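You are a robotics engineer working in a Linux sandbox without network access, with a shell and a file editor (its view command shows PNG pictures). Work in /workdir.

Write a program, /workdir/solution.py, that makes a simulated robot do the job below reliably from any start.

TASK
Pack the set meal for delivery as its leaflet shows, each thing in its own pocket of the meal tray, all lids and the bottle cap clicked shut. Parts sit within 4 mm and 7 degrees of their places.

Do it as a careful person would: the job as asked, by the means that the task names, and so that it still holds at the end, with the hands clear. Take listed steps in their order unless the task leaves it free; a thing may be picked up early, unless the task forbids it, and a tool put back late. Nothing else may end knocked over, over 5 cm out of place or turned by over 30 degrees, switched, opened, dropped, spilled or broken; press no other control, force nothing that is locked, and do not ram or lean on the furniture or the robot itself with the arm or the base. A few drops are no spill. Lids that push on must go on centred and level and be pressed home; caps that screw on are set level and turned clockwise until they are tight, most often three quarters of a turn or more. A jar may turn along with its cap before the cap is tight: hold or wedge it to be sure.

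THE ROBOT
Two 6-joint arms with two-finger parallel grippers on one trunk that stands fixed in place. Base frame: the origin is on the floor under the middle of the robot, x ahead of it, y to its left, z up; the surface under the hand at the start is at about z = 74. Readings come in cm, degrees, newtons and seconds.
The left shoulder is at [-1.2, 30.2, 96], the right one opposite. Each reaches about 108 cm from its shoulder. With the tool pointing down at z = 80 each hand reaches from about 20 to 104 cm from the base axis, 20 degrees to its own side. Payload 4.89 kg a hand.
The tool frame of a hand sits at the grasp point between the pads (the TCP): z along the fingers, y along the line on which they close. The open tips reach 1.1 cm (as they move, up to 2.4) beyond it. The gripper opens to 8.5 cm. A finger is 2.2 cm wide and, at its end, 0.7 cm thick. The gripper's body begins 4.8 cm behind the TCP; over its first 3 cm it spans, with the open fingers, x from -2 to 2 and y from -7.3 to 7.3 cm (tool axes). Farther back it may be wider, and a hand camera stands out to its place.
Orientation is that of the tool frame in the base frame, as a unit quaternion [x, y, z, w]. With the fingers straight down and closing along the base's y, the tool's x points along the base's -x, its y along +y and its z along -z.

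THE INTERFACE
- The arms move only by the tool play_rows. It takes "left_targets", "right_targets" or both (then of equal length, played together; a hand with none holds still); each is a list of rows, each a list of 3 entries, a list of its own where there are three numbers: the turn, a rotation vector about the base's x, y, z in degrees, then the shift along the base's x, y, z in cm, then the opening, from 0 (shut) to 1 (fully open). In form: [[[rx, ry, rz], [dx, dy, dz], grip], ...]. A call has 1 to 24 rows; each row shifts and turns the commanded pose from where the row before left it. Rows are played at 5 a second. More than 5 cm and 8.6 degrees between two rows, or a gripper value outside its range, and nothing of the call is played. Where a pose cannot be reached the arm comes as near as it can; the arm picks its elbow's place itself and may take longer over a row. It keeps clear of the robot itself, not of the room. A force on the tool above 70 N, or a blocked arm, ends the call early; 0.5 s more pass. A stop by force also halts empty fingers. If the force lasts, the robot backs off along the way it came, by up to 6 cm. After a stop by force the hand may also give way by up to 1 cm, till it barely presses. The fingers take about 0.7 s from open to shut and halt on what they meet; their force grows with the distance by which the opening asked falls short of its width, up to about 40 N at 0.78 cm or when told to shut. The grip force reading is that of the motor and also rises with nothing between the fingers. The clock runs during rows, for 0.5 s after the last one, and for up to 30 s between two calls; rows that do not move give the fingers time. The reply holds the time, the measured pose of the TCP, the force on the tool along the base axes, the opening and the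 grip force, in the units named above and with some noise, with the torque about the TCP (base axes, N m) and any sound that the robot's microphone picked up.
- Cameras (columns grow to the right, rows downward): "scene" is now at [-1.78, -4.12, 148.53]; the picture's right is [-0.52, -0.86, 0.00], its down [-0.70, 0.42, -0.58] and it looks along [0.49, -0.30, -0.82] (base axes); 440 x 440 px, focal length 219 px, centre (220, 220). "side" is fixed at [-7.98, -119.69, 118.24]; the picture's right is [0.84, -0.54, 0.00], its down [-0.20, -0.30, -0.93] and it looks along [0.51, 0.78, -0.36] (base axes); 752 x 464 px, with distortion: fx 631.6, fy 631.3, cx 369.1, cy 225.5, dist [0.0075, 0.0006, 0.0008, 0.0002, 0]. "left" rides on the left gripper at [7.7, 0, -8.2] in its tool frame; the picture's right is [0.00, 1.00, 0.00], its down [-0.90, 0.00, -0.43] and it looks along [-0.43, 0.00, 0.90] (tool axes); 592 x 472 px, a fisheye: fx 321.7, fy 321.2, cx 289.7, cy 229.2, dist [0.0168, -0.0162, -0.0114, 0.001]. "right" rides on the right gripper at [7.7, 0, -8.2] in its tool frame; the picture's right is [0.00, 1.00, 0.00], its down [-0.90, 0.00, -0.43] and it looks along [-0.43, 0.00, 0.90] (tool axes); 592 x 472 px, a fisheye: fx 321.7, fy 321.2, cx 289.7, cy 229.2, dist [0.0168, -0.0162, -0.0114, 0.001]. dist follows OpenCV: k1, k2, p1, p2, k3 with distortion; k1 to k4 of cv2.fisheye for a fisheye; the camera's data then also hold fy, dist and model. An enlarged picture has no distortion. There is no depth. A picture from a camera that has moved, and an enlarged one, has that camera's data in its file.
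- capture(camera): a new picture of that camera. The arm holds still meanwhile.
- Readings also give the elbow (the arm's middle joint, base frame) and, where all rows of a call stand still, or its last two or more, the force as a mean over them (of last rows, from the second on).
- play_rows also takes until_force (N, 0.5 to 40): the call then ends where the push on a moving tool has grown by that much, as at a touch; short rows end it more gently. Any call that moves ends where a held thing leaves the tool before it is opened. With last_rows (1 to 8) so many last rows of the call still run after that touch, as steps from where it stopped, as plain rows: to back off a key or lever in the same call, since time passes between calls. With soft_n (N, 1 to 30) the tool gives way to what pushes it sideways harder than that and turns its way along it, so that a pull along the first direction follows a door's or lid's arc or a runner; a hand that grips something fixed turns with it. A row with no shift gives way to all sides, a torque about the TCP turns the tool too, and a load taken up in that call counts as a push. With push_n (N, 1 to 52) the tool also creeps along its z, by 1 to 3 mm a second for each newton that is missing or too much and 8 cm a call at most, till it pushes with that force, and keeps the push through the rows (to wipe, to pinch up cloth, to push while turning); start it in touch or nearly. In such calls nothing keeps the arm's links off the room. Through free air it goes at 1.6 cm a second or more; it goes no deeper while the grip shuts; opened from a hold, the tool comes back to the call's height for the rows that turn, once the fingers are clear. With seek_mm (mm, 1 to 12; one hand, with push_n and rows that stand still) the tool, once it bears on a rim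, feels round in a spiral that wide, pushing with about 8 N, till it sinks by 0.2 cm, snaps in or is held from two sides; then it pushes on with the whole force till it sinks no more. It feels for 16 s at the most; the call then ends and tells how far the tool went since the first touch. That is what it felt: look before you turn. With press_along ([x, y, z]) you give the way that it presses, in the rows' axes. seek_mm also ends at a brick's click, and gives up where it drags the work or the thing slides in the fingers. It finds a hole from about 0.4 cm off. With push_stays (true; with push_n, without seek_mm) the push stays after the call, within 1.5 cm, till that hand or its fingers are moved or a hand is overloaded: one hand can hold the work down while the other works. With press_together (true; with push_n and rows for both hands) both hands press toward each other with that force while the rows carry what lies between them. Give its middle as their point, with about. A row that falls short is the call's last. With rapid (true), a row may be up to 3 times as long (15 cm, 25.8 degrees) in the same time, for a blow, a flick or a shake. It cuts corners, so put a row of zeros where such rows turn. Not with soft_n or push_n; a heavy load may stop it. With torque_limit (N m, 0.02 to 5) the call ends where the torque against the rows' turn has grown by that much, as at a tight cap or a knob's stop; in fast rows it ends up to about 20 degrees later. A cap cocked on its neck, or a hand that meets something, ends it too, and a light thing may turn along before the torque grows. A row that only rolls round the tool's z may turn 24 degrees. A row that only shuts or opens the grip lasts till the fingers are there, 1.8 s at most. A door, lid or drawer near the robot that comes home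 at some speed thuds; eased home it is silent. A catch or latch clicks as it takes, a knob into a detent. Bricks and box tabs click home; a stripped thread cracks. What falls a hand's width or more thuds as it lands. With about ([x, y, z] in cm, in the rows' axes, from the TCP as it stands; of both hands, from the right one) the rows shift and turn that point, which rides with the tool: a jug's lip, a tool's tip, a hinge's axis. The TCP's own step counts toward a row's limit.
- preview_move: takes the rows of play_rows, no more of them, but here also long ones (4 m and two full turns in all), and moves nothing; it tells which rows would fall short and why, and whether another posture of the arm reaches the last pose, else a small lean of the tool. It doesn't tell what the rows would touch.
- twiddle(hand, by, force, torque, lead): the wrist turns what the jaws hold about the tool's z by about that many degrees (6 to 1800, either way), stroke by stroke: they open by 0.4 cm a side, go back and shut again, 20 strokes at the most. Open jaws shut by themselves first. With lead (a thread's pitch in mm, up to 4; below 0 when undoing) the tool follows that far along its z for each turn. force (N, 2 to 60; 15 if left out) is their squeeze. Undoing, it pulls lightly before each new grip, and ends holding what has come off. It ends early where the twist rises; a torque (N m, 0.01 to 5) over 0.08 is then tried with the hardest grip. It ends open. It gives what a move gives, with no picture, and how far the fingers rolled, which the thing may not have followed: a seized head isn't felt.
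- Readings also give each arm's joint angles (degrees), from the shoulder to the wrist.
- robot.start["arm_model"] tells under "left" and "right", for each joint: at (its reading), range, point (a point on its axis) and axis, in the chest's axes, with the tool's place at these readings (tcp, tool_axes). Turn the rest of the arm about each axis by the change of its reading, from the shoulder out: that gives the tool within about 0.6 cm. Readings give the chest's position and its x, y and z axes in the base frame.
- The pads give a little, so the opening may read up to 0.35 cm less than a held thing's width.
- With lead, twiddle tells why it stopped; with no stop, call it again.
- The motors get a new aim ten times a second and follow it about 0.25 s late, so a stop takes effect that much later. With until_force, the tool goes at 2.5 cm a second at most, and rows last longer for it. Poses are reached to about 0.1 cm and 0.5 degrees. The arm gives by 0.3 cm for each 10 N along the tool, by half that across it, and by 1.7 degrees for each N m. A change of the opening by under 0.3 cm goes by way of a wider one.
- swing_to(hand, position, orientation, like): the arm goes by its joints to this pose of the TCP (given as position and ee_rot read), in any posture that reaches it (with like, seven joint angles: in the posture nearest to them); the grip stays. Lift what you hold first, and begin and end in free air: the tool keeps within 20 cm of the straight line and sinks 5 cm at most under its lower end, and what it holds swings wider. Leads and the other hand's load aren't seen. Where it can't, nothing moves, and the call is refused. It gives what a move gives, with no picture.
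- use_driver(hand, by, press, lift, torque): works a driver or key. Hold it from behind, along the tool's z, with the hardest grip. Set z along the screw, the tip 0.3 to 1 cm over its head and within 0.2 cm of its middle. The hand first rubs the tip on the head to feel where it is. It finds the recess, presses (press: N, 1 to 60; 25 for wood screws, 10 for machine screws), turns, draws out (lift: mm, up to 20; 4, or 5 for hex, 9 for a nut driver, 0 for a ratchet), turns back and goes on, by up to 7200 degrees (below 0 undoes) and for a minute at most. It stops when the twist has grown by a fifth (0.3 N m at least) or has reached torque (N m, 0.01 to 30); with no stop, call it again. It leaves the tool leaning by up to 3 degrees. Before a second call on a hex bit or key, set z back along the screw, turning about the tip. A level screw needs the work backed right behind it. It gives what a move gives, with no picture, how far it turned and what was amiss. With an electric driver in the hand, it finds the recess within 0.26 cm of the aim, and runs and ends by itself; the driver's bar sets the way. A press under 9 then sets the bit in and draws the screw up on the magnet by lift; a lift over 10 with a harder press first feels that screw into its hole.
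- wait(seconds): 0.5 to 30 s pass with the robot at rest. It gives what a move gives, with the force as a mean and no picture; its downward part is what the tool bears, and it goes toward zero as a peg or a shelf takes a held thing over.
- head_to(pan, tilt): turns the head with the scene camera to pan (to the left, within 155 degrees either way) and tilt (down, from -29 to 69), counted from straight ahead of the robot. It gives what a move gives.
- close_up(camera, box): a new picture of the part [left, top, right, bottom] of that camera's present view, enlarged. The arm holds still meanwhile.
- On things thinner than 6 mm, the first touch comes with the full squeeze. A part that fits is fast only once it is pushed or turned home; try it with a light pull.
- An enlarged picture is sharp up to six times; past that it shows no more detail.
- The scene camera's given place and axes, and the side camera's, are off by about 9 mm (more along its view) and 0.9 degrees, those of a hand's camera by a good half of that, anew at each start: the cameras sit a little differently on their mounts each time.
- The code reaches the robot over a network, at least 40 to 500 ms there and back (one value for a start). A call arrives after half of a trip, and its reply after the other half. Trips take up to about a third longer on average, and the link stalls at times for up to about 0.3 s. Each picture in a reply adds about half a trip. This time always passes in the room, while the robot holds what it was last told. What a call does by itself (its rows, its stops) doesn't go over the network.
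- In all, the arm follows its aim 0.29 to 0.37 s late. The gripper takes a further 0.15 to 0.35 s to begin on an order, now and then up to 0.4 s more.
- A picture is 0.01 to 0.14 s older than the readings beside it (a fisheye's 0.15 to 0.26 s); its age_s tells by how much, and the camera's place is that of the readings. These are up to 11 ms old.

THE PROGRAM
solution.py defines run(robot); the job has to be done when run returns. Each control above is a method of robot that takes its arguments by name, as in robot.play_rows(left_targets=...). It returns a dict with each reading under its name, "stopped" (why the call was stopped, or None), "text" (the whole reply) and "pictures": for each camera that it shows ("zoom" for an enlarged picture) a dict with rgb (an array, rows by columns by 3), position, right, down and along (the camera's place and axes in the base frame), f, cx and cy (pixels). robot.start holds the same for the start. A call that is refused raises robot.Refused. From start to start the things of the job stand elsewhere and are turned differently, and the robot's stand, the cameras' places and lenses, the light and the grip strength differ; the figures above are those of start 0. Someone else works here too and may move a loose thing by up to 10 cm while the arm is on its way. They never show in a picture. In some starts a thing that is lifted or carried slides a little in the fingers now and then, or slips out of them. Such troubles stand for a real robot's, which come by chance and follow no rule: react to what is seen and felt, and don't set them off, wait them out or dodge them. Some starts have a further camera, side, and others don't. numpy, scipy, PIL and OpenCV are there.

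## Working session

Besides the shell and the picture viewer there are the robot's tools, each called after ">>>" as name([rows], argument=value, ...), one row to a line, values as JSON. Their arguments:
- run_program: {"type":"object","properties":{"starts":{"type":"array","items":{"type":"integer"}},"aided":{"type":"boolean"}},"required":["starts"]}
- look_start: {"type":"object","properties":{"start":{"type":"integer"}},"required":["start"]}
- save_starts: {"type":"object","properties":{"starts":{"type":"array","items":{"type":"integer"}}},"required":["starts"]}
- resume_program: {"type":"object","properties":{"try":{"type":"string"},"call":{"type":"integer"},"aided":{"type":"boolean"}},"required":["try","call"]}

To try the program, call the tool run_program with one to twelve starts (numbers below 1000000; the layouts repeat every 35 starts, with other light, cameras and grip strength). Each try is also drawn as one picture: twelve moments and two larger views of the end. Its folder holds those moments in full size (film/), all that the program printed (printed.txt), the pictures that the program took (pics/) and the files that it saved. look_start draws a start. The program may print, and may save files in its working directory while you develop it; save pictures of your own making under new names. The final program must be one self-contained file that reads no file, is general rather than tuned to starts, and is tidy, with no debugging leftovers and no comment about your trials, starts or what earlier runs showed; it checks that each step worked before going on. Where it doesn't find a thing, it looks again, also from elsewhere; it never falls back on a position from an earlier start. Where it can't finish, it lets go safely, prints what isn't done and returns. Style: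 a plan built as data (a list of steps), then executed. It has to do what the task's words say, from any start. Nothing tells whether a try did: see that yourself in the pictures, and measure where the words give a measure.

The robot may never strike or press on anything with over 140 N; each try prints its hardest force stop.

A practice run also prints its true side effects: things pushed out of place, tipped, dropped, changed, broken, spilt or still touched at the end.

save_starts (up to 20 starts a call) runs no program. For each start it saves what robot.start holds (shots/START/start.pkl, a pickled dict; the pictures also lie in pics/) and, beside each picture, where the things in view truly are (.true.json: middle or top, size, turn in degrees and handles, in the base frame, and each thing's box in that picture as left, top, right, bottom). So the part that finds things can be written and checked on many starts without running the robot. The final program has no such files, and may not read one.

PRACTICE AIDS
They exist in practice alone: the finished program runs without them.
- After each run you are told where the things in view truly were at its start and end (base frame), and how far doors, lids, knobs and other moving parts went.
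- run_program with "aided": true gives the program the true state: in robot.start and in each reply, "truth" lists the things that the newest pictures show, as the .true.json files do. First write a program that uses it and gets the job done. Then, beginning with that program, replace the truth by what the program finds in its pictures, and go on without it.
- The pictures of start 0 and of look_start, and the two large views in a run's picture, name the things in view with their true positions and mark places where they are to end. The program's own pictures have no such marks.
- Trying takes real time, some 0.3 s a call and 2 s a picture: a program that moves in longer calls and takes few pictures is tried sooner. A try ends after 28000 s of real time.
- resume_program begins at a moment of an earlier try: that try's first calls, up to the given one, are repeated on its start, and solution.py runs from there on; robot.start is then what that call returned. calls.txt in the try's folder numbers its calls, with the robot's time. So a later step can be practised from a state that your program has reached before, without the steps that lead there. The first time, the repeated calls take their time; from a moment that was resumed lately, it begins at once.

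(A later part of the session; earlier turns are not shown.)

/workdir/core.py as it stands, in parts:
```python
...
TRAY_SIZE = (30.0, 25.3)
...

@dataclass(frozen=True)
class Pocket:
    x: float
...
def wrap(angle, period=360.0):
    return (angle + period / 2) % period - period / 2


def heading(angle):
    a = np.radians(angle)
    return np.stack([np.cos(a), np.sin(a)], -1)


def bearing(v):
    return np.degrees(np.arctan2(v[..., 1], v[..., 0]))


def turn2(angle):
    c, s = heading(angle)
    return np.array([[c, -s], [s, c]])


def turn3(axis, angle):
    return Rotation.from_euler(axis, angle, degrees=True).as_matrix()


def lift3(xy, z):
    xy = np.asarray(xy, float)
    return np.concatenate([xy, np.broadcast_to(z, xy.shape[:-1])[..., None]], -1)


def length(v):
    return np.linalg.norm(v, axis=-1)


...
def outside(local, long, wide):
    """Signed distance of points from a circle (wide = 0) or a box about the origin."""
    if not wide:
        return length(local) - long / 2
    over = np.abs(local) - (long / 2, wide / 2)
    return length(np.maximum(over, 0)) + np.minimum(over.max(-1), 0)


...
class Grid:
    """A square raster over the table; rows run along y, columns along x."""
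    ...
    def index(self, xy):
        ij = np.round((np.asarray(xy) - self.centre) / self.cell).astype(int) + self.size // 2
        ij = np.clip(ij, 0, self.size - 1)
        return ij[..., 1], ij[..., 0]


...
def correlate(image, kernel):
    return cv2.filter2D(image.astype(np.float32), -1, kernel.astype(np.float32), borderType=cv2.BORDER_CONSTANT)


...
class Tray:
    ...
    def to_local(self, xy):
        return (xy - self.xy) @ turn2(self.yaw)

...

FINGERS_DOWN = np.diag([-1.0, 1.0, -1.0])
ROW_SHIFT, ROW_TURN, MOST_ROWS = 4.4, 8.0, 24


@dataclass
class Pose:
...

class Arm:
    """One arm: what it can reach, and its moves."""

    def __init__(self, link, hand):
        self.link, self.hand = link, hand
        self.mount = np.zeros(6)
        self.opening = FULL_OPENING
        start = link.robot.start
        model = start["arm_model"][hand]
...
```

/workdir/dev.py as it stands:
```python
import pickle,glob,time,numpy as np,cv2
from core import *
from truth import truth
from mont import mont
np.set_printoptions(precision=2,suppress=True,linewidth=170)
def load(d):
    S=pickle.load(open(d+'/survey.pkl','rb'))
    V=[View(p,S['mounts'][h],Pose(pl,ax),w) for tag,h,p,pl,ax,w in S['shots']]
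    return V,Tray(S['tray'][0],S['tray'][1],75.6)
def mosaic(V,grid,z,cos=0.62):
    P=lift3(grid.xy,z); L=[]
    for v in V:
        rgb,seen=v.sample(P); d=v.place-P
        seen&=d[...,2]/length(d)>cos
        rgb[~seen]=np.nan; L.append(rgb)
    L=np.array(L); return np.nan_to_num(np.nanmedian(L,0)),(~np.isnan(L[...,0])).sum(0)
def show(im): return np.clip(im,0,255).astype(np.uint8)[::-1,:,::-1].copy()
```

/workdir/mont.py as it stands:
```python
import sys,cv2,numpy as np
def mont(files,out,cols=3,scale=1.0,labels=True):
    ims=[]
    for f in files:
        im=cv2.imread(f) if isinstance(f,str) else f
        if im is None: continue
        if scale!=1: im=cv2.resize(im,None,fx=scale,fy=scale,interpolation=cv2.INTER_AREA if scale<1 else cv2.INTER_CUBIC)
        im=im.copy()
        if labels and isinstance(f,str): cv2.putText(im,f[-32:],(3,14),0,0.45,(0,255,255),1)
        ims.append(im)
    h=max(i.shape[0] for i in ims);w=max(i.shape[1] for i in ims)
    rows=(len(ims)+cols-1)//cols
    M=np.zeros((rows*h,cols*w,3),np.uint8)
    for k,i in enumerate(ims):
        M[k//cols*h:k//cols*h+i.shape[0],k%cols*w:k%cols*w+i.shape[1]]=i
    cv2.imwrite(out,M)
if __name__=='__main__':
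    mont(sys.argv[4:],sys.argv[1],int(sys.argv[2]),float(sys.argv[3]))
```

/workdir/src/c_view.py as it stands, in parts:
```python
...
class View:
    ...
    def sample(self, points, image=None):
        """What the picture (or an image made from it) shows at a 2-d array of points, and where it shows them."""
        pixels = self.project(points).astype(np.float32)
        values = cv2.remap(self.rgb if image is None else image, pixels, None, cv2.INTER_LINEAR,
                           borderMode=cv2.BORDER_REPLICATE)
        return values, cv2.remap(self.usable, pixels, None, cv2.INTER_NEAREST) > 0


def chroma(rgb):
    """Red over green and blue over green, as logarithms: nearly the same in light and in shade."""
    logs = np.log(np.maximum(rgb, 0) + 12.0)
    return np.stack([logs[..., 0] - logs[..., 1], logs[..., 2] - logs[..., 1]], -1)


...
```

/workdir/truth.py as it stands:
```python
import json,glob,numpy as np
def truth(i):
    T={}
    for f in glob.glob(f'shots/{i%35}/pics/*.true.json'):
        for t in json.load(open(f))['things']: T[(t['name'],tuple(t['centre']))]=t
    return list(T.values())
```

>>> run_program(starts=[4,6,9,11,15,19,45,13], aided=true)

```text
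start 4: the program crashed; ended at 116 s after 49 calls; force stops 0; side effects: none; picture: runs/010_start4/film.png
truly, at the start (base frame, cm): meal tray middle [73.9, -3.9, 74.8], turned -95.0 degrees; kimchi cup middle [65.7, 26.3, 75.9], turned -90.0 degrees; pickled radish cup middle [53.4, 7.9, 75.9], turned -88.0 degrees; spinach cup middle [55.6, 35.5, 75.9], turned 46.0 degrees; braised bean cup middle [64.8, 17.7, 75.9], turned -95.0 degrees; carrot salad cup middle [56.9, 21.6, 75.9], turned 120.0 degrees; rice tub middle [76.0, -29.4, 75.9], turned -88.0 degrees; rolled omelette tub middle [100.0, -33.5, 75.9], turned -147.0 degrees; foil rice roll middle [56.7, -32.7, 75.9], turned -105.0 degrees; yoghurt drink middle [91.2, 31.0, 77.7], turned -42.0 degrees; soy sauce bottle middle [57.4, 28.2, 76.5], turned -179.0 degrees; seaweed packet middle [65.3, -41.6, 76.2], turned -122.0 degrees; cutlery box middle [85.4, -33.1, 75.1], turned -100.0 degrees; round lid middle [74.5, 22.8, 74.5], turned 48.0 degrees; round lid middle [84.9, 16.7, 74.5], turned 89.0 degrees; round lid middle [83.4, 28.6, 74.5], turned -81.0 degrees
truly, at the end (base frame, cm): meal tray middle [73.9, -3.9, 74.8], turned -95.0 degrees; kimchi cup middle [65.7, 26.3, 75.9], turned -90.0 degrees; pickled radish cup middle [53.4, 7.9, 75.9], turned -88.0 degrees; spinach cup middle [55.6, 35.5, 75.9], turned 46.0 degrees; braised bean cup middle [64.8, 17.7, 75.9], turned -95.0 degrees; carrot salad cup middle [56.9, 21.6, 75.9], turned 120.0 degrees; rice tub middle [76.0, -29.4, 75.9], turned -88.0 degrees; rolled omelette tub middle [100.0, -33.5, 75.9], turned -147.0 degrees; foil rice roll middle [56.7, -32.7, 75.9], turned -105.0 degrees; yoghurt drink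 middle [91.2, 31.0, 77.7], turned -42.0 degrees; soy sauce bottle middle [57.4, 28.2, 76.5], turned -179.0 degrees; seaweed packet middle [65.3, -41.6, 76.2], turned -122.0 degrees; cutlery box middle [85.4, -33.1, 75.1], turned -100.0 degrees; round lid middle [74.5, 22.8, 74.5], turned 48.0 degrees; round lid middle [84.9, 16.7, 74.5], turned 89.0 degrees; round lid middle [83.4, 28.6, 74.5], turned -81.0 degrees
right [73.92 -4.06] -94.47 [ 0.32  0.4  -0.2  -0.59 -0.28 -0.27] 0.91
left [73.94 -3.92] -94.4 [-0.39 -0.54  1.08 -0.36  0.64  0.12] 0.87
Traceback (most recent call last):
  File "solution.py", line 586, in run
    a.follow(a.arc(a.pose, mine.pop(k)))
    ~~~~~~~~^^^^^^^^^^^^^^^^^^^^^^^^^^^^
  File "solution.py", line 491, in follow
    raise Trouble(f"the {self.hand} arm did not get through ({stopped})")
<run_path>.Trouble: the right arm did not get through (None)

start 6: the program ran to its end; ended at 83 s after 43 calls; force stops 0; side effects: none; picture: runs/010_start6/film.png
truly, at the start (base frame, cm): meal tray middle [52.5, -41.8, 74.8], turned -3.0 degrees; kimchi cup middle [32.8, -34.4, 75.9], turned -92.0 degrees; pickled radish cup middle [33.2, -21.5, 75.9], turned 34.0 degrees; spinach cup middle [37.5, -10.1, 75.9], turned -135.0 degrees; braised bean cup middle [43.3, -23.5, 75.9], turned 79.0 degrees; carrot salad cup middle [53.7, -24.3, 75.9], turned -92.0 degrees; rice tub middle [54.8, -62.3, 75.9], turned -75.0 degrees; rolled omelette tub middle [46.8, -74.4, 75.9], turned -88.0 degrees; foil rice roll middle [39.4, -68.2, 75.9], turned -93.0 degrees; yoghurt drink middle [74.4, -1.1, 77.7], turned 154.0 degrees; soy sauce bottle middle [61.4, -24.2, 76.5], turned 161.0 degrees; seaweed packet middle [32.8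, -80.0, 76.2], turned 143.0 degrees; cutlery box middle [62.6, -71.2, 75.1], turned -97.0 degrees; round lid middle [46.4, -13.5, 74.5], turned -92.0 degrees; round lid middle [68.2, -17.6, 74.5], turned -86.0 degrees; round lid middle [62.2, -9.0, 74.5], turned 68.0 degrees
truly, at the end (base frame, cm): meal tray middle [52.5, -41.8, 74.8], turned -3.0 degrees; kimchi cup middle [32.8, -34.4, 75.9], turned -92.0 degrees; pickled radish cup middle [33.2, -21.5, 75.9], turned 34.0 degrees; spinach cup middle [37.5, -10.1, 75.9], turned -135.0 degrees; braised bean cup middle [43.3, -23.5, 75.9], turned 79.0 degrees; carrot salad cup middle [53.7, -24.3, 75.9], turned -92.0 degrees; rice tub middle [54.8, -62.3, 75.9], turned -75.0 degrees; rolled omelette tub middle [46.8, -74.4, 75.9], turned -88.0 degrees; foil rice roll middle [39.4, -68.2, 75.9], turned -93.0 degrees; yoghurt drink middle [74.4, -1.1, 77.7], turned 154.0 degrees; soy sauce bottle middle [61.4, -24.2, 76.5], turned 161.0 degrees; seaweed packet middle [32.8, -80.0, 76.2], turned 143.0 degrees; cutlery box middle [62.6, -71.2, 75.1], turned -97.0 degrees; round lid middle [46.4, -13.5, 74.5], turned -92.0 degrees; round lid middle [68.2, -17.6, 74.5], turned -86.0 degrees; round lid middle [62.2, -9.0, 74.5], turned 68.0 degrees
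right [ 52.37 -41.9 ] -2.53 [-0.33 -0.13 -0.2   0.4   0.22  0.33] 0.89
17 views

start 9: the program crashed; ended at 88 s after 35 calls; force stops 0; side effects: none; picture: runs/010_start9/film.png
truly, at the start (base frame, cm): meal tray middle [75.3, -5.3, 74.8], turned -2.0 degrees; kimchi cup middle [65.7, 26.3, 75.9], turned -90.0 degrees; pickled radish cup middle [62.1, 17.7, 75.9], turned -163.0 degrees; spinach cup middle [53.1, 7.1, 75.9], turned -84.0 degrees; braised bean cup middle [78.1, 30.1, 75.9], turned -98.0 degrees; carrot salad cup middle [55.6, 27.3, 75.9], turned -167.0 degrees; rice tub middle [66.8, -25.6, 75.9], turned -93.0 degrees; rolled omelette tub middle [66.4, -39.7, 75.9], turned -71.0 degrees; foil rice roll middle [53.8, -24.1, 75.9], turned 88.0 degrees; yoghurt drink middle [100.0, 24.5, 77.7], turned -21.0 degrees; soy sauce bottle middle [55.3, 38.1, 76.5], turned -139.0 degrees; seaweed packet middle [57.5, -44.5, 76.2], turned -51.0 degrees; cutlery box middle [89.3, -39.8, 75.1], turned 20.0 degrees; round lid middle [73.2, 17.1, 74.5], turned 148.0 degrees; round lid middle [84.5, 16.8, 74.5], turned 40.0 degrees; round lid middle [86.4, 30.9, 74.5], turned -107.0 degrees
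truly, at the end (base frame, cm): meal tray middle [75.3, -5.3, 74.8], turned -2.0 degrees; kimchi cup middle [65.7, 26.3, 75.9], turned -90.0 degrees; pickled radish cup middle [62.1, 17.7, 75.9], turned -163.0 degrees; spinach cup middle [53.1, 7.1, 75.9], turned -84.0 degrees; braised bean cup middle [78.1, 30.1, 75.9], turned -98.0 degrees; carrot salad cup middle [55.6, 27.3, 75.9], turned -167.0 degrees; rice tub middle [66.8, -25.6, 75.9], turned -93.0 degrees; rolled omelette tub middle [66.4, -39.7, 75.9], turned -71.0 degrees; foil rice roll middle [53.8, -24.1, 75.9], turned 88.0 degrees; yoghurt drink middle [100.0, 24.5, 77.7], turned -21.0 degrees; soy sauce bottle middle [55.3, 38.1, 76.5], turned -139.0 degrees; seaweed packet middle [57.5, -44.5, 76.2], turned -51.0 degrees; cutlery box middle [89.3, -39.8, 75.1], turned 20.0 degrees; round lid middle [73.2, 17.1, 74.5], turned 148.0 degrees; round lid middle [84.5, 16.8, 74.5], turned 40.0 degrees; round lid middle [86.4, 30.9, 74.5], turned -107.0 degrees
right [75.18 -5.39] -1.75 [ 0.14  0.09 -0.32  0.4   0.33 -0.35] 0.88
left [75.36 -5.24] -1.64 [-0.12  0.35 -0.19 -0.17  0.03 -0.01] 0.85
Traceback (most recent call last):
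  File "solution.py", line 586, in run
    a.follow(a.arc(a.pose, mine.pop(k)))
    ~~~~~~~~^^^^^^^^^^^^^^^^^^^^^^^^^^^^
  File "solution.py", line 491, in follow
    raise Trouble(f"the {self.hand} arm did not get through ({stopped})")
<run_path>.Trouble: the left arm did not get through (None)

start 11: the program ran to its end; ended at 131 s after 56 calls; force stops 0; side effects: none; picture: runs/010_start11/film.png
truly, at the start (base frame, cm): meal tray middle [69.3, 0.8, 74.8], turned -42.0 degrees; kimchi cup middle [43.3, 14.8, 75.9], turned -125.0 degrees; pickled radish cup middle [47.1, -6.4, 75.9], turned 116.0 degrees; spinach cup middle [50.2, 21.8, 75.9], turned 42.0 degrees; braised bean cup middle [48.5, 8.3, 75.9], turned -47.0 degrees; carrot salad cup middle [42.5, 0.4, 75.9], turned -127.0 degrees; rice tub middle [86.2, -15.5, 75.9], turned -45.0 degrees; rolled omelette tub middle [88.8, -34.9, 75.9], turned -42.0 degrees; foil rice roll middle [66.4, -22.2, 75.9], turned -34.0 degrees; yoghurt drink middle [46.7, 36.6, 77.7], turned -160.0 degrees; soy sauce bottle middle [38.1, 19.0, 76.5], turned -170.0 degrees; seaweed packet middle [78.1, -34.4, 76.2], turned -3.0 degrees; cutlery box middle [99.2, -7.1, 75.1], turned 33.0 degrees; round lid middle [54.2, 15.1, 74.5], turned -45.0 degrees; round lid middle [60.0, 23.5, 74.5], turned -44.0 degrees; round lid middle [56.8, 44.5, 74.5], turned -142.0 degrees
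truly, at the end (base frame, cm): meal tray middle [69.3, 0.8, 74.8], turned -42.0 degrees; kimchi cup middle [43.3, 14.8, 75.9], turned -125.0 degrees; pickled radish cup middle [47.1, -6.4, 75.9], turned 116.0 degrees; spinach cup middle [50.2, 21.8, 75.9], turned 42.0 degrees; braised bean cup middle [48.5, 8.3, 75.9], turned -47.0 degrees; carrot salad cup middle [42.5, 0.4, 75.9], turned -127.0 degrees; rice tub middle [86.2, -15.5, 75.9], turned -45.0 degrees; rolled omelette tub middle [88.8, -34.9, 75.9], turned -42.0 degrees; foil rice roll middle [66.4, -22.2, 75.9], turned -34.0 degrees; yoghurt drink middle [46.7, 36.6, 77.7], turned -160.0 degrees; soy sauce bottle middle [38.1, 19.0, 76.5], turned -170.0 degrees; seaweed packet middle [78.1, -34.4, 76.2], turned -3.0 degrees; cutlery box middle [99.2, -7.1, 75.1], turned 33.0 degrees; round lid middle [54.2, 15.1, 74.5], turned -45.0 degrees; round lid middle [60.0, 23.5, 74.5], turned -44.0 degrees; round lid middle [56.8, 44.5, 74.5], turned -142.0 degrees
left [69.32  0.75] -41.53 [-0.29  0.52 -1.58  0.85 -0.34 -0.36] 0.88
right [69.44  0.9 ] -41.51 [-0.15  0.37  0.32 -0.22  0.27 -0.17] 0.92
21 views

start 15: the program ran to its end; ended at 135 s after 64 calls; force stops 0; side effects: none; picture: runs/010_start15/film.png
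truly, at the start (base frame, cm): meal tray middle [69.2, -11.6, 74.8], turned -46.0 degrees; kimchi cup middle [47.4, 5.0, 75.9], turned -40.0 degrees; pickled radish cup middle [52.3, -20.4, 75.9], turned -126.0 degrees; spinach cup middle [40.0, 11.2, 75.9], turned -151.0 degrees; braised bean cup middle [46.4, -4.8, 75.9], turned -33.0 degrees; carrot salad cup middle [34.4, 1.6, 75.9], turned 155.0 degrees; rice tub middle [89.3, -24.8, 75.9], turned -62.0 degrees; rolled omelette tub middle [95.4, -43.2, 75.9], turned -50.0 degrees; foil rice roll middle [79.9, -41.2, 75.9], turned -61.0 degrees; yoghurt drink middle [55.1, 30.4, 77.7], turned -9.0 degrees; soy sauce bottle middle [51.2, 11.9, 76.5], turned -134.0 degrees; seaweed packet middle [91.8, -50.3, 76.2], turned -106.0 degrees; cutlery box middle [102.8, -25.6, 75.1], turned -41.0 degrees; round lid middle [56.5, 7.2, 74.5], turned -50.0 degrees; round lid middle [65.0, 13.7, 74.5], turned -38.0 degrees; round lid middle [54.1, 19.5, 74.5], turned -41.0 degrees
truly, at the end (base frame, cm): meal tray middle [69.2, -11.6, 74.8], turned -46.0 degrees; kimchi cup middle [47.4, 5.0, 75.9], turned -40.0 degrees; pickled radish cup middle [52.3, -20.4, 75.9], turned -126.0 degrees; spinach cup middle [40.0, 11.2, 75.9], turned -151.0 degrees; braised bean cup middle [46.4, -4.8, 75.9], turned -33.0 degrees; carrot salad cup middle [34.4, 1.6, 75.9], turned 155.0 degrees; rice tub middle [89.3, -24.8, 75.9], turned -62.0 degrees; rolled omelette tub middle [95.4, -43.2, 75.9], turned -50.0 degrees; foil rice roll middle [79.9, -41.2, 75.9], turned -61.0 degrees; yoghurt drink middle [55.1, 30.4, 77.7], turned -9.0 degrees; soy sauce bottle middle [51.2, 11.9, 76.5], turned -134.0 degrees; seaweed packet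 middle [91.8, -50.3, 76.2], turned -106.0 degrees; cutlery box middle [102.8, -25.6, 75.1], turned -41.0 degrees; round lid middle [56.5, 7.2, 74.5], turned -50.0 degrees; round lid middle [65.0, 13.7, 74.5], turned -38.0 degrees; round lid middle [54.1, 19.5, 74.5], turned -41.0 degrees
right [ 69.12 -11.75] -45.79 [ 0.64  0.16 -0.66  0.06  0.22 -0.24] 0.82
left [ 69.22 -11.59] -46.0 [ 0.13 -0.26 -0.   -0.36  0.01  0.1 ] 0.83
24 views

start 19: the program crashed; ended at 134 s after 54 calls; force stops 0; side effects: none; picture: runs/010_start19/film.png
truly, at the start (base frame, cm): meal tray middle [67.0, -8.5, 74.8], turned -45.0 degrees; kimchi cup middle [51.5, 9.7, 75.9], turned -11.0 degrees; pickled radish cup middle [37.8, -3.8, 75.9], turned -38.0 degrees; spinach cup middle [52.2, -19.1, 75.9], turned -98.0 degrees; braised bean cup middle [37.6, 10.7, 75.9], turned -134.0 degrees; carrot salad cup middle [30.2, -0.8, 75.9], turned -39.0 degrees; rice tub middle [85.4, -22.4, 75.9], turned -44.0 degrees; rolled omelette tub middle [90.0, -37.6, 75.9], turned -48.0 degrees; foil rice roll middle [78.3, -40.7, 75.9], turned 104.0 degrees; yoghurt drink middle [51.1, 34.0, 77.7], turned -129.0 degrees; soy sauce bottle middle [41.4, 2.2, 76.5], turned -26.0 degrees; seaweed packet middle [87.0, -46.9, 76.2], turned -38.0 degrees; cutlery box middle [105.3, -20.4, 75.1], turned -5.0 degrees; round lid middle [38.7, 21.7, 74.5], turned -37.0 degrees; round lid middle [62.1, 17.8, 74.5], turned 68.0 degrees; round lid middle [65.5, 31.2, 74.5], turned -167.0 degrees
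truly, at the end (base frame, cm): meal tray middle [67.0, -8.5, 74.8], turned -45.0 degrees; kimchi cup middle [51.5, 9.7, 75.9], turned -11.0 degrees; pickled radish cup middle [37.8, -3.8, 75.9], turned -38.0 degrees; spinach cup middle [52.2, -19.1, 75.9], turned -98.0 degrees; braised bean cup middle [37.6, 10.7, 75.9], turned -134.0 degrees; carrot salad cup middle [30.2, -0.8, 75.9], turned -39.0 degrees; rice tub middle [85.4, -22.4, 75.9], turned -44.0 degrees; rolled omelette tub middle [90.0, -37.6, 75.9], turned -48.0 degrees; foil rice roll middle [78.3, -40.7, 75.9], turned 104.0 degrees; yoghurt drink middle [51.1, 34.0, 77.7], turned -129.0 degrees; soy sauce bottle middle [41.4, 2.2, 76.5], turned -26.0 degrees; seaweed packet middle [87.0, -46.9, 76.2], turned -38.0 degrees; cutlery box middle [105.3, -20.4, 75.1], turned -5.0 degrees; round lid middle [38.7, 21.7, 74.5], turned -37.0 degrees; round lid middle [62.1, 17.8, 74.5], turned 68.0 degrees; round lid middle [65.5, 31.2, 74.5], turned -167.0 degrees
right [66.86 -8.48] -44.87 [-0.56  0.35  0.89 -0.56 -0.47 -0.08] 0.89
left [67.01 -8.41] -45.05 [-0.02 -0.03  0.01 -0.03 -0.16 -0.51] 0.85
Traceback (most recent call last):
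  File "solution.py", line 586, in run
    a.follow(a.arc(a.pose, mine.pop(k)))
    ~~~~~~~~^^^^^^^^^^^^^^^^^^^^^^^^^^^^
  File "solution.py", line 491, in follow
    raise Trouble(f"the {self.hand} arm did not get through ({stopped})")
<run_path>.Trouble: the right arm did not get through (None)

start 45: the program ran to its end; ended at 137 s after 54 calls; force stops 0; side effects: none; picture: runs/010_start45/film.png
truly, at the start (base frame, cm): meal tray middle [65.4, 7.1, 74.8], turned 44.0 degrees; kimchi cup middle [62.1, 42.4, 75.9], turned -97.0 degrees; pickled radish cup middle [40.1, 7.0, 75.9], turned 121.0 degrees; spinach cup middle [54.9, 50.1, 75.9], turned 31.0 degrees; braised bean cup middle [46.8, 18.0, 75.9], turned -58.0 degrees; carrot salad cup middle [37.1, 15.7, 75.9], turned -42.0 degrees; rice tub middle [105.4, 4.4, 75.9], turned -64.0 degrees; rolled omelette tub middle [90.0, -28.0, 75.9], turned 144.0 degrees; foil rice roll middle [76.0, -21.8, 75.9], turned 60.0 degrees; yoghurt drink middle [44.4, 43.6, 77.7], turned -163.0 degrees; soy sauce bottle middle [30.5, 18.6, 76.5], turned -77.0 degrees; seaweed packet middle [85.1, -35.0, 76.2], turned -83.0 degrees; cutlery box middle [97.8, -3.5, 75.1], turned -40.0 degrees; round lid middle [55.9, 22.8, 74.5], turned -50.0 degrees; round lid middle [63.3, 31.3, 74.5], turned 123.0 degrees; round lid middle [53.7, 34.6, 74.5], turned -78.0 degrees
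truly, at the end (base frame, cm): meal tray middle [65.4, 7.1, 74.8], turned 44.0 degrees; kimchi cup middle [62.1, 42.4, 75.9], turned -97.0 degrees; pickled radish cup middle [40.1, 7.0, 75.9], turned 121.0 degrees; spinach cup middle [54.9, 50.1, 75.9], turned 31.0 degrees; braised bean cup middle [46.8, 18.0, 75.9], turned -58.0 degrees; carrot salad cup middle [37.1, 15.7, 75.9], turned -42.0 degrees; rice tub middle [105.4, 4.4, 75.9], turned -64.0 degrees; rolled omelette tub middle [90.0, -28.0, 75.9], turned 144.0 degrees; foil rice roll middle [76.0, -21.8, 75.9], turned 60.0 degrees; yoghurt drink middle [44.4, 43.6, 77.7], turned -163.0 degrees; soy sauce bottle middle [30.5, 18.6, 76.5], turned -77.0 degrees; seaweed packet middle [85.1, -35.0, 76.2], turned -83.0 degrees; cutlery box middle [97.8, -3.5, 75.1], turned -40.0 degrees; round lid middle [55.9, 22.8, 74.5], turned -50.0 degrees; round lid middle [63.3, 31.3, 74.5], turned 123.0 degrees; round lid middle [53.7, 34.6, 74.5], turned -78.0 degrees
left [65.38  7.12] 44.2 [-0.03 -0.28 -0.66  0.32 -0.15 -0.04] 0.83
right [65.54  7.16] 44.29 [-0.15  0.53  0.15 -0.12 -0.26 -0.52] 0.88
20 views

start 13: the program ran to its end; ended at 94 s after 43 calls; force stops 0; side effects: none; picture: runs/010_start13/film.png
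truly, at the start (base frame, cm): meal tray middle [47.4, -44.5, 74.8], turned -89.0 degrees; kimchi cup middle [40.0, -17.7, 75.9], turned -109.0 degrees; pickled radish cup middle [28.8, -32.6, 75.9], turned 116.0 degrees; spinach cup middle [51.3, -13.2, 75.9], turned -90.0 degrees; braised bean cup middle [31.1, -8.1, 75.9], turned 72.0 degrees; carrot salad cup middle [30.0, -16.3, 75.9], turned 159.0 degrees; rice tub middle [50.0, -66.9, 75.9], turned -90.0 degrees; rolled omelette tub middle [40.7, -80.3, 75.9], turned -94.0 degrees; foil rice roll middle [31.1, -71.1, 75.9], turned 113.0 degrees; yoghurt drink middle [56.6, -4.0, 77.7], turned -126.0 degrees; soy sauce bottle middle [28.2, -0.2, 76.5], turned 141.0 degrees; seaweed packet middle [30.7, -83.7, 76.2], turned -152.0 degrees; cutlery box middle [62.5, -73.1, 75.1], turned 92.0 degrees; round lid middle [51.7, -22.6, 74.5], turned -100.0 degrees; round lid middle [70.3, -13.3, 74.5], turned 156.0 degrees; round lid middle [61.0, -18.8, 74.5], turned 127.0 degrees
truly, at the end (base frame, cm): meal tray middle [47.4, -44.5, 74.8], turned -89.0 degrees; kimchi cup middle [40.0, -17.7, 75.9], turned -109.0 degrees; pickled radish cup middle [28.8, -32.6, 75.9], turned 116.0 degrees; spinach cup middle [51.3, -13.2, 75.9], turned -90.0 degrees; braised bean cup middle [31.1, -8.1, 75.9], turned 72.0 degrees; carrot salad cup middle [30.0, -16.3, 75.9], turned 159.0 degrees; rice tub middle [50.0, -66.9, 75.9], turned -90.0 degrees; rolled omelette tub middle [40.7, -80.3, 75.9], turned -94.0 degrees; foil rice roll middle [31.1, -71.1, 75.9], turned 113.0 degrees; yoghurt drink middle [56.6, -4.0, 77.7], turned -126.0 degrees; soy sauce bottle middle [28.2, -0.2, 76.5], turned 141.0 degrees; seaweed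 packet middle [30.7, -83.7, 76.2], turned -152.0 degrees; cutlery box middle [62.5, -73.1, 75.1], turned 92.0 degrees; round lid middle [51.7, -22.6, 74.5], turned -100.0 degrees; round lid middle [70.3, -13.3, 74.5], turned 156.0 degrees; round lid middle [61.0, -18.8, 74.5], turned 127.0 degrees
right [ 47.51 -44.39] -88.89 [-0.09  0.02 -0.69  0.14  0.13  0.66] 0.89
17 views
```

```bash
cd /workdir; cat >> dev.py <<'E'
def sets():
    for d in sorted(glob.glob('runs/*/survey.pkl')):
        d=d[:-11]; yield int(d.split('start')[1]),d
E
python3 - <<'E' 2>&1 | grep -v -i warn
from dev import *
st={}
for s,d in sets():
    V,tray=load(d)
    grid=Grid(tray.xy,60,1.0)
    for v in V:
        rgb,seen=v.sample(lift3(grid.xy,74)); c=chroma(rgb); b=seen&(c[...,1]-c[...,0]>0.12)&(c[...,0]<-0.05)&(c[...,1]>0)
        v.tab=np.median(rgb[b],0)
    print(s,np.percentile([v.tab for v in V],[0,50,100],axis=0).astype(int).tolist(),np.percentile([chroma(v.tab) for v in V],[0,100],axis=0).round(2).tolist())
    for t in truth(s):
        n=t['name'][:7]
        if n=='meal tr': continue
        L,W=t['size'][:2]; z=t['foot_top_z'][1]
        if n=='yoghurt': L=W=2.4
        if n=='soy sau': z=76
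        if 'cup' in t['name']: z-=0.5
        g=np.stack(np.meshgrid(np.linspace(-.27,.27,9)*L,np.linspace(-.27,.27,9)*W),-1)@turn2(t['yaw']).T+t['centre'][:2]
        F=[]
        for v in V:
            P=lift3(g,z); rgb,seen=v.sample(P); w=v.place-P[4,4]
            if seen.all() and w[2]/length(w)>0.62:
                m=rgb.reshape(-1,3).mean(0); c=chroma(m); tt=chroma(v.tab)
                F.append([*c,np.log((m.mean()+12)/(v.tab.mean()+12)),c@tt/(tt@tt),bearing(c),length(c)])
        st.setdefault(n,[]).append((np.median(F,0),len(F),np.array(F)))
for n,l in st.items():
    m=np.array([x[0] for x in l]); A=np.vstack([x[2] for x in l])
    print(n,'n',min(x[1] for x in l),'med range',m.min(0),m.max(0),'\n      single',np.percentile(A,3,axis=0),np.percentile(A,97,axis=0))
E
```

```text
10 [[109, 138, 157], [154, 188, 206], [204, 241, 254]] [[-0.21, 0.05], [-0.14, 0.12]]
16 [[115, 141, 150], [135, 171, 186], [163, 190, 206]] [[-0.24, 0.03], [-0.14, 0.1]]
3 [[126, 173, 187], [142, 189, 221], [169, 213, 250]] [[-0.32, 0.07], [-0.14, 0.18]]
0 [[84, 117, 142], [124, 161, 187], [150, 193, 222]] [[-0.3, 0.11], [-0.22, 0.19]]
17 [[104, 141, 157], [136, 169, 194], [189, 223, 243]] [[-0.28, 0.08], [-0.15, 0.18]]
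11 [[98, 125, 141], [125, 153, 170], [155, 186, 202]] [[-0.22, 0.07], [-0.15, 0.12]]
13 [[70, 93, 111], [120, 154, 174], [154, 192, 214]] [[-0.26, 0.09], [-0.2, 0.15]]
15 [[82, 104, 120], [114, 152, 173], [144, 177, 196]] [[-0.34, 0.09], [-0.15, 0.21]]
45 [[114, 144, 155], [131, 160, 174], [153, 182, 195]] [[-0.24, 0.06], [-0.15, 0.1]]
6 [[101, 130, 143], [130, 164, 177], [163, 200, 215]] [[-0.24, 0.06], [-0.17, 0.09]]
kimchi  n 3 med range [  0.38  -0.47  -0.31  -4.04 -33.38   0.41] [  0.74  -0.14   0.07  -1.55 -22.67   0.87] 
      single [  0.32  -0.48  -0.63  -4.68 -35.17   0.34] [  0.83  -0.11   0.1   -1.26 -19.33   0.93]
pickled n 3 med range [ -0.01  -0.77  -0.07  -1.86 -90.88   0.53] [  0.12  -0.53   0.2   -1.37 -81.32   0.78] 
      single [ -0.01  -0.95  -0.26  -2.41 -91.44   0.35] [  0.13  -0.34   0.29  -0.53 -78.7    0.95]
spinach n 3 med range [  -0.57   -0.68   -1.02    0.09 -137.22    0.56] [  -0.31   -0.43   -0.38    0.84 -120.75    0.83] 
      single [  -0.58   -0.72   -1.16    0.07 -138.85    0.31] [  -0.19   -0.23   -0.07    1.22 -118.94    0.87]
braised n 4 med range [  0.    -0.09  -1.6   -0.71 -53.29   0.02] [ 0.11  0.02 -0.64  0.03 70.1   0.14] 
      single [ -0.02  -0.1   -1.61  -0.92 -56.09   0.02] [  0.16   0.04  -0.13   0.13 117.68   0.18]
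carrot  n 4 med range [  0.25  -0.74  -0.29  -2.87 -64.17   0.56] [  0.42  -0.42   0.08  -1.63 -44.86   0.84] 
      single [  0.19  -0.76  -0.53  -4.07 -68.06   0.41] [  0.6   -0.33   0.16  -1.25 -42.26   0.93]
rice tu n 2 med range [  -0.07   -0.05    0.14   -0.25 -171.39    0.01] [  0.03   0.03   0.32   0.24 169.26   0.08] 
      single [  -0.08   -0.07    0.04   -0.42 -174.96    0.01] [  0.05   0.04   0.42   0.25 167.03   0.09]
rolled  n 2 med range [ -0.03  -0.3    0.14  -0.94 -97.99   0.14] [  0.05  -0.14   0.29  -0.27 -81.48   0.31] 
      single [  -0.04   -0.36    0.11   -1.07 -105.37    0.09] [  0.07  -0.08   0.35  -0.09 -76.55   0.37]
foil ri n 3 med range [  -0.08   -0.02    0.21   -0.05 -121.13    0.01] [  0.     0.04   0.36   0.39 161.11   0.09] 
      single [  -0.09   -0.04    0.14   -0.19 -177.05    0.01] [  0.02   0.04   0.44   0.41 168.67   0.1 ]
yoghurt n 2 med range [  -0.93   -0.63   -1.32    1.55 -154.5     0.84] [  -0.74   -0.38   -0.45    3.26 -143.38    1.07] 
      single [  -0.97   -0.64   -1.59    1.29 -156.48    0.78] [  -0.64   -0.36   -0.28    3.29 -142.84    1.09]
soy sau n 4 med range [ -0.02  -0.06  -1.28  -0.67 -29.04   0.03] [  0.13   0.07  -0.41   0.2  111.17   0.14] 
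      single [ -0.07  -0.09  -1.36  -0.94 -84.89   0.02] [  0.19   0.12  -0.08   0.31 146.91   0.2 ]
seaweed n 2 med range [  -0.58   -0.08   -0.11    0.98 -179.13    0.35] [ -0.34   0.04   0.13   2.55 179.76   0.58] 
      single [  -0.68   -0.09   -0.14    0.3  -179.82    0.08] [ -0.08   0.04   0.33   2.67 179.87   0.68]
cutlery n 4 med range [  0.04  -0.39   0.03  -1.7  -80.54   0.22] [  0.17  -0.22   0.13  -0.43 -66.5    0.43] 
      single [  0.03  -0.43  -0.08  -1.85 -81.41   0.18] [  0.2   -0.18   0.18  -0.4  -63.77   0.47]
round l n 4 med range [  -0.21   -0.02   -0.13    0.21 -173.27    0.06] [ -0.06   0.12   0.15   0.64 171.44   0.24] 
      single [  -0.21   -0.03   -0.28    0.08 -173.84    0.03] [ -0.02   0.12   0.23   0.76 175.34   0.24]
```

```bash
cd /workdir; cat >> src/a_head.py <<'E'


@dataclass(frozen=True)
class Colour:
    """Ranges of hue, saturation, lightness against the table's, and share of the table's own tint."""
    hue: tuple = None
    saturation: tuple = (-9, 9)
    light: tuple = (-9, 9)
    tint: tuple = (-9, 9)


@dataclass(frozen=True)
class Ring:
    """A level edge of a thing; `side` says from where it shows: "near", "far" or "all"."""
    z: float
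    length: float
    width: float = 0.0
    corner: float = 0.0
    side: str = "all"
    inside: int = 0  # 1 if it is lighter inside than outside, -1 if darker, 0 if either


@dataclass(frozen=True)
class Kind:
    name: str
    length: float
    width: float  # 0 for a round thing
    height: float
    colour: Colour
    face: Ring  # the outline by which it is spotted
    rings: tuple  # the edges by which it is measured
    hold: float  # height of the fingertips over its foot
    count: int = 1
    crisp: float = 0.5  # how much its outline counts against its colour


def cup(name, colour):
    rings = (Ring(3.8, 5.1, side="far", inside=1), Ring(3.4, 5.1, side="near", inside=1))
    return Kind(name, 5.1, 0, 3.8, colour, Ring(3.8, 4.9), rings, 1.8)


def tub(name, colour):
    return Kind(name, 10.0, 5.2, 3.8, colour, Ring(3.8, 10.0, 5.2), (Ring(3.8, 10.0, 5.2, 0.6),), 1.8)


def lid(name, long, wide, count):
    rings = (Ring(1.0, long, wide, 0.2, "far"), Ring(1.0, long, wide, 0.2, "near", 1), Ring(0.0, long, wide, 0.2, "near", -1))
    return Kind(name, long, wide, 1.0, Colour(tint=(-0.1, 0.75), saturation=(-1, 0.27), light=(-0.5, 0.2)),
                Ring(1.0, long, wide), rings, 0.15, count, 0.65)


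PALE = Colour(saturation=(-1, 0.13), light=(0.04, 9), tint=(-9, 0.5))
KINDS = {kind.name: kind for kind in (
    cup("kimchi", Colour((-39, -5), (0.25, 9))),
    cup("carrot", Colour((-73, -39), (0.25, 9))),
    cup("radish", Colour((-105, -73), (0.25, 9))),
    cup("spinach", Colour((-155, -107), (0.25, 9))),
    cup("beans", Colour(saturation=(-1, 0.22), light=(-9, -0.3))),
    tub("rice", PALE),
    tub("omelette", Colour((-115, -68), (0.09, 9), (-0.15, 9))),
    lid("cup lid", 5.7, 0, 5),
    lid("tub lid", 10.6, 5.8, 2),
    Kind("roll", 12.8, 4.0, 3.8, PALE, Ring(2.8, 12.6, 3.8),
         (Ring(2.9, 12.8, 4.0, 1.3, "far"), Ring(0.9, 12.8, 4.0, 1.3, "near")), 1.5, crisp=0.25),
    Kind("yoghurt", 3.8, 0, 7.5, Colour((-170, -125), (0.45, 9)), Ring(7.5, 2.4), (Ring(7.5, 2.4, inside=-1),), 3.2),
    Kind("soy", 2.4, 0, 5.0, Colour(saturation=(-1, 0.25), light=(-9, -0.3)), Ring(2.4, 2.5),
         (Ring(5.0, 1.15, side="far", inside=1), Ring(4.0, 1.15, side="near", inside=1),
          Ring(3.2, 2.4, side="far", inside=-1)), 1.6, crisp=0.3),
    Kind("seaweed", 5.2, 2.2, 4.5, Colour((165, 205), (0.3, 9)), Ring(4.5, 5.1, 2.1), (Ring(4.4, 5.15, 2.15, 0.4),), 2.0),
    Kind("cutlery", 20.0, 2.4, 2.2, Colour((-92, -52), (0.13, 9)), Ring(2.2, 20.0, 2.4), (Ring(2.2, 20.0, 2.4, 0.3),), 1.3),
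    Kind("cap", 1.6, 0, 1.3, Colour((-25, 20), (0.25, 9)), Ring(1.2, 1.6),
         (Ring(1.3, 1.6, side="far"), Ring(0.0, 1.6, side="near")), 0.2, crisp=0.35),
)}
E
cat > src/d_find.py <<'E'


# ---------------------------------------------------------------- the things

@dataclass(eq=False)
class Thing:
    kind: Kind
    xy: np.ndarray
    yaw: float
    foot: float
    score: float = 1.0
    packed: bool = False

    @property
    def pose(self):
        return Pose(lift3(self.xy, self.foot), turn3("z", self.yaw))

    def gap(self, xy):
        """Distance of points from its footprint."""
        return outside((xy - self.xy) @ turn2(self.yaw), self.kind.length, self.kind.width)


def table_colour(view):
    """The colour of the blue table in this picture."""
    rgb = view.rgb[::4, ::4][view.usable[::4, ::4] > 0]
    red, blue = chroma(rgb).T
    bare = (blue - red > 0.12) & (red < -0.05) & (blue > 0)
    return np.median(rgb[bare], 0) if bare.sum() > 100 else np.array([125.0, 160.0, 180.0])


def colour_features(rgb, table):
    tone, own = chroma(rgb), chroma(table)
    light = np.log((rgb.mean(-1) + 12) / (table.mean() + 12))
    return np.concatenate([tone, light[..., None], (tone @ own / (own @ own))[..., None]], -1)


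def within(value, limits, softness):
    return np.clip(np.minimum(value - limits[0], limits[1] - value) / softness + 0.5, 0, 1)


def colour_match(features, colour):
    match = (within(length(features[..., :2]), colour.saturation, 0.07)
             * within(features[..., 2], colour.light, 0.12) * within(features[..., 3], colour.tint, 0.25))
    if colour.hue:
        middle = np.mean(colour.hue)
        match = match * within(middle + wrap(bearing(features[..., :2]) - middle), colour.hue, 10.0)
    return match


def steepness(view, points):
    way = view.place - points
    return np.clip((way[..., 2] / length(way) - 0.5) / 0.35, 0, 1)


class Layer:
    """What several views agree on in one level plane: colours, and edges with their (doubled) direction."""

    def __init__(self, views, grid, z):
        points = lift3(grid.xy, z)
        total = np.zeros((grid.size, grid.size, 6), np.float32)
        weight = np.zeros((grid.size, grid.size), np.float32)
        for view in views:
            rgb, seen = view.sample(points)
            trust = (ndimage.minimum_filter(seen, 5) * steepness(view, points) ** 2).astype(np.float32)
            rgb = cv2.GaussianBlur(rgb, (0, 0), 0.7)
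            dx, dy = (cv2.Sobel(rgb, -1, *order) / 8 for order in ((1, 0), (0, 1)))
            power = (dx * dx + dy * dy).sum(-1) + 80.0
            total[..., :4] += colour_features(rgb, table_colour(view)) * trust[..., None]
            total[..., 4] += (dx * dx - dy * dy).sum(-1) / power * trust
            total[..., 5] += (2 * dx * dy).sum(-1) / power * trust
            weight += trust
        total /= np.maximum(weight, 1e-4)[..., None]
        self.grid, self.seen, self.colours, self.edges = grid, weight > 1e-3, total[..., :4], total[..., 4:]

    def match(self, kind):
        """For each cell, how well a thing of this kind fits there (0 to 1), and at which turn."""
        face, cell = kind.face, self.grid.cell
        patch = Grid(np.zeros(2), np.hypot(face.length, face.width) / 2 + 1.6, cell).xy
        coloured = colour_match(self.colours, kind.colour) * self.seen
        best, turns = np.full((2, self.grid.size, self.grid.size), -1.0)
        for yaw in np.arange(0, 180, min(8.0, 60 / face.length) if face.width else 180):
            edge = outside(patch @ turn2(yaw), face.length, face.width)
            slope = np.stack(np.gradient(edge)[::-1], -1)
            line = np.exp(-(edge / (0.8 * cell)) ** 2)
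            double = heading(2 * bearing(slope)) * (line / line.sum())[..., None]
            core, halo = edge < -0.15 * (face.width or face.length), (edge > 0.5) & (edge < 1.5)
            crisp = sum(correlate(self.edges[..., k], double[..., k]) for k in (0, 1))
            blob = correlate(coloured, core / core.sum() - halo / halo.sum())
            score = np.maximum(crisp, 0) ** kind.crisp * np.maximum(blob, 0) ** (1 - kind.crisp)
            turns[score > best] = yaw
            best = np.maximum(best, score)
        return best, turns


def spot_things(views, kinds, grid, foot, allowed=True, most=8):
    """The likeliest places of things of these kinds that stand at height `foot`, best first."""
    layers, found = {}, []
    for kind in kinds:
        if kind.face.z not in layers:
            layers[kind.face.z] = Layer(views, grid, foot + kind.face.z)
        score, turns = layers[kind.face.z].match(kind)
        score = score * allowed
        for _ in range(most):
            at = np.unravel_index(score.argmax(), score.shape)
            found.append(Thing(kind, grid.xy[at].copy(), float(turns[at]), foot, float(score[at])))
            score[found[-1].gap(grid.xy) < 1.0] = 0
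    return sorted(found, key=lambda thing: -thing.score)
E
python3 - <<'E'
s=open('/workdir/src/e_arm.py').read()
a=s.index('@dataclass\nclass Pose'); b=s.index('class Arm:')
pose=s[a:b]; s=s[:a]+s[b:]
s=s.replace("FINGERS_DOWN = np.diag([-1.0, 1.0, -1.0])\n","")
open('/workdir/src/e_arm.py','w').write(s)
g=open('/workdir/src/b_geom.py').read()
g=g.replace("@dataclass\nclass Grid","FINGERS_DOWN = np.diag([-1.0, 1.0, -1.0])\n\n\n"+pose+"@dataclass\nclass Grid")
open('/workdir/src/b_geom.py','w').write(g)
E
cat > build.sh <<'E'
cd /workdir; cat src/[a-h]_*.py > core.py
E
sh build.sh
cat > t_find.py <<'E'
from dev import *
import sys
NM={'kimchi cup':'kimchi','pickled radish cup':'radish','spinach cup':'spinach','braised bean cup':'beans','carrot salad cup':'carrot','rice tub':'rice','rolled omelette tub':'omelette','foil rice roll':'roll','yoghurt drink':'yoghurt','soy sauce bottle':'soy','seaweed packet':'seaweed','cutlery box':'cutlery','round lid':'cup lid'}
def one(sd):
    s,d=sd
    V,tray=load(d); t0=time.time()
    g=Grid(tray.xy,58,0.25); ok=(outside(tray.to_local(g.xy),*TRAY_SIZE)>0.5)&(length(g.xy-tray.xy)<58)
    F=spot_things(V,KINDS.values(),g,74,ok)
    T=[(NM[t['name']],np.array(t['centre'][:2])) for t in truth(s) if t['name'] in NM]
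    o='%d (%.0fs): '%(s,time.time()-t0)
    for n,k in KINDS.items():
        f=[x for x in F if x.kind is k]
        e=[min(length(x.xy-p) for x in f[:k.count]) for m,p in T if m==n]
        o+='%s %.2f/%.2f%s  '%(n[:5],f[k.count-1].score,f[k.count].score,' ERR%.1f'%max(e) if e and max(e)>0.45 else '')
        if n=='tub lid': o+=str([(round(length(x.xy-[6,-42])),round(wrap(x.yaw-bearing(x.xy-[6,-42]),180))) for x in f[:2]])
    pickle.dump(F,open(d+'/found.pkl','wb'))
    return o
if __name__=='__main__':
    from multiprocessing import Pool
    cv2.setNumThreads(1)
    for o in Pool(2).imap(one,list(sets())): print(o)
E
OMP_NUM_THREADS=1 python3 t_find.py
```

```text
10 (54s): kimch 0.82/0.40  carro 0.90/0.50  radis 0.90/0.43  spina 0.92/0.35  beans 0.76/0.48  rice 0.74/0.42  omele 0.88/0.40  cup l 0.84/0.49  tub l 0.80/0.52  [(96, -64), (88, -51)]roll 0.80/0.55  yoghu 0.92/0.34  soy 0.62/0.59 ERR73.6  seawe 0.73/0.22  cutle 0.88/0.37  cap 0.85/0.60  
16 (51s): kimch 0.83/0.40  carro 0.92/0.40  radis 0.92/0.59  spina 0.88/0.38  beans 0.74/0.58  rice 0.86/0.50  omele 0.88/0.35  cup l 0.78/0.49  tub l 0.64/0.53  [(96, -48), (76, -58)]roll 0.86/0.57 ERR0.7  yoghu 0.88/0.02  soy 0.57/0.53 ERR45.3  seawe 0.68/0.36  cutle 0.76/0.45  cap 0.91/0.61  
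3 (48s): kimch 0.88/0.30  carro 0.92/0.39  radis 0.95/0.28  spina 0.92/0.35  beans 0.91/0.48  rice 0.88/0.68  omele 0.64/0.39  cup l 0.81/0.50  tub l 0.61/0.48  [(68, -13), (44, -53)]roll 0.87/0.72  yoghu 0.87/0.47  soy 0.55/0.52  seawe 0.70/0.40  cutle 0.96/0.34  cap 0.76/0.66  
0 (50s): kimch 0.87/0.27  carro 0.94/0.35  radis 0.91/0.34  spina 0.89/0.35  beans 0.87/0.32  rice 0.87/0.47  omele 0.83/0.33  cup l 0.81/0.46  tub l 0.67/0.49  [(41, -60), (57, -64)]roll 0.86/0.55  yoghu 0.88/0.10  soy 0.72/0.54  seawe 0.74/0.31  cutle 0.95/0.38  cap 0.88/0.48  
17 (51s): kimch 0.83/0.27  carro 0.91/0.23  radis 0.92/0.44  spina 0.86/0.12  beans 0.82/0.41  rice 0.86/0.47  omele 0.90/0.39  cup l 0.78/0.48  tub l 0.73/0.43  [(100, -40), (81, -70)]roll 0.85/0.55 ERR0.5  yoghu 0.84/0.09  soy 0.62/0.53  seawe 0.44/0.15 ERR0.5  cutle 0.93/0.35  cap 0.92/0.61  
11 (50s): kimch 0.86/0.38  carro 0.90/0.28  radis 0.91/0.42  spina 0.86/0.40  beans 0.57/0.52  rice 0.86/0.48  omele 0.89/0.37  cup l 0.80/0.43  tub l 0.52/0.38  [(97, -72), (77, -47)]roll 0.81/0.58  yoghu 0.84/0.00  soy 0.67/0.64 ERR82.5  seawe 0.65/0.23  cutle 0.96/0.36  cap 0.89/0.48  
13 (47s): kimch 0.88/0.36  carro 0.90/0.28  radis 0.92/0.43  spina 0.88/0.42  beans 0.83/0.40  rice 0.91/0.50  omele 0.89/0.39  cup l 0.80/0.45  tub l 0.69/0.42  [(44, -54), (61, -75)]roll 0.87/0.65  yoghu 0.90/0.34  soy 0.59/0.57 ERR64.5  seawe 0.65/0.54 ERR2.1  cutle 0.95/0.42  cap 0.90/0.54  
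15 (52s): kimch 0.87/0.20  carro 0.92/0.26  radis 0.91/0.30  spina 0.88/0.17  beans 0.88/0.38  rice 0.89/0.43  omele 0.88/0.34  cup l 0.76/0.44  tub l 0.65/0.40  [(79, -51), (96, -49)]roll 0.78/0.54  yoghu 0.87/0.21  soy 0.68/0.53  seawe 0.73/0.24  cutle 0.93/0.38  cap 0.90/0.54  
45 (50s): kimch 0.84/0.38  carro 0.90/0.46  radis 0.89/0.36  spina 0.90/0.33  beans 0.73/0.43  rice 0.86/0.48  omele 0.87/0.38  cup l 0.80/0.41  tub l 0.69/0.46  [(88, -51), (96, -64)]roll 0.83/0.59  yoghu 0.82/0.39  soy 0.68/0.62 ERR72.6  seawe 0.74/0.50  cutle 0.93/0.37  cap 0.86/0.55  
6 (48s): kimch 0.82/0.37  carro 0.92/0.47  radis 0.87/0.35  spina 0.87/0.28  beans 0.69/0.51  rice 0.87/0.50  omele 0.85/0.41  cup l 0.75/0.39 ERR0.5  tub l 0.54/0.42  [(45, -63), (59, -55)]roll 0.85/0.59  yoghu 0.89/0.13  soy 0.59/0.56 ERR62.7  seawe 0.73/0.41  cutle 0.94/0.33  cap 0.88/0.51  
```

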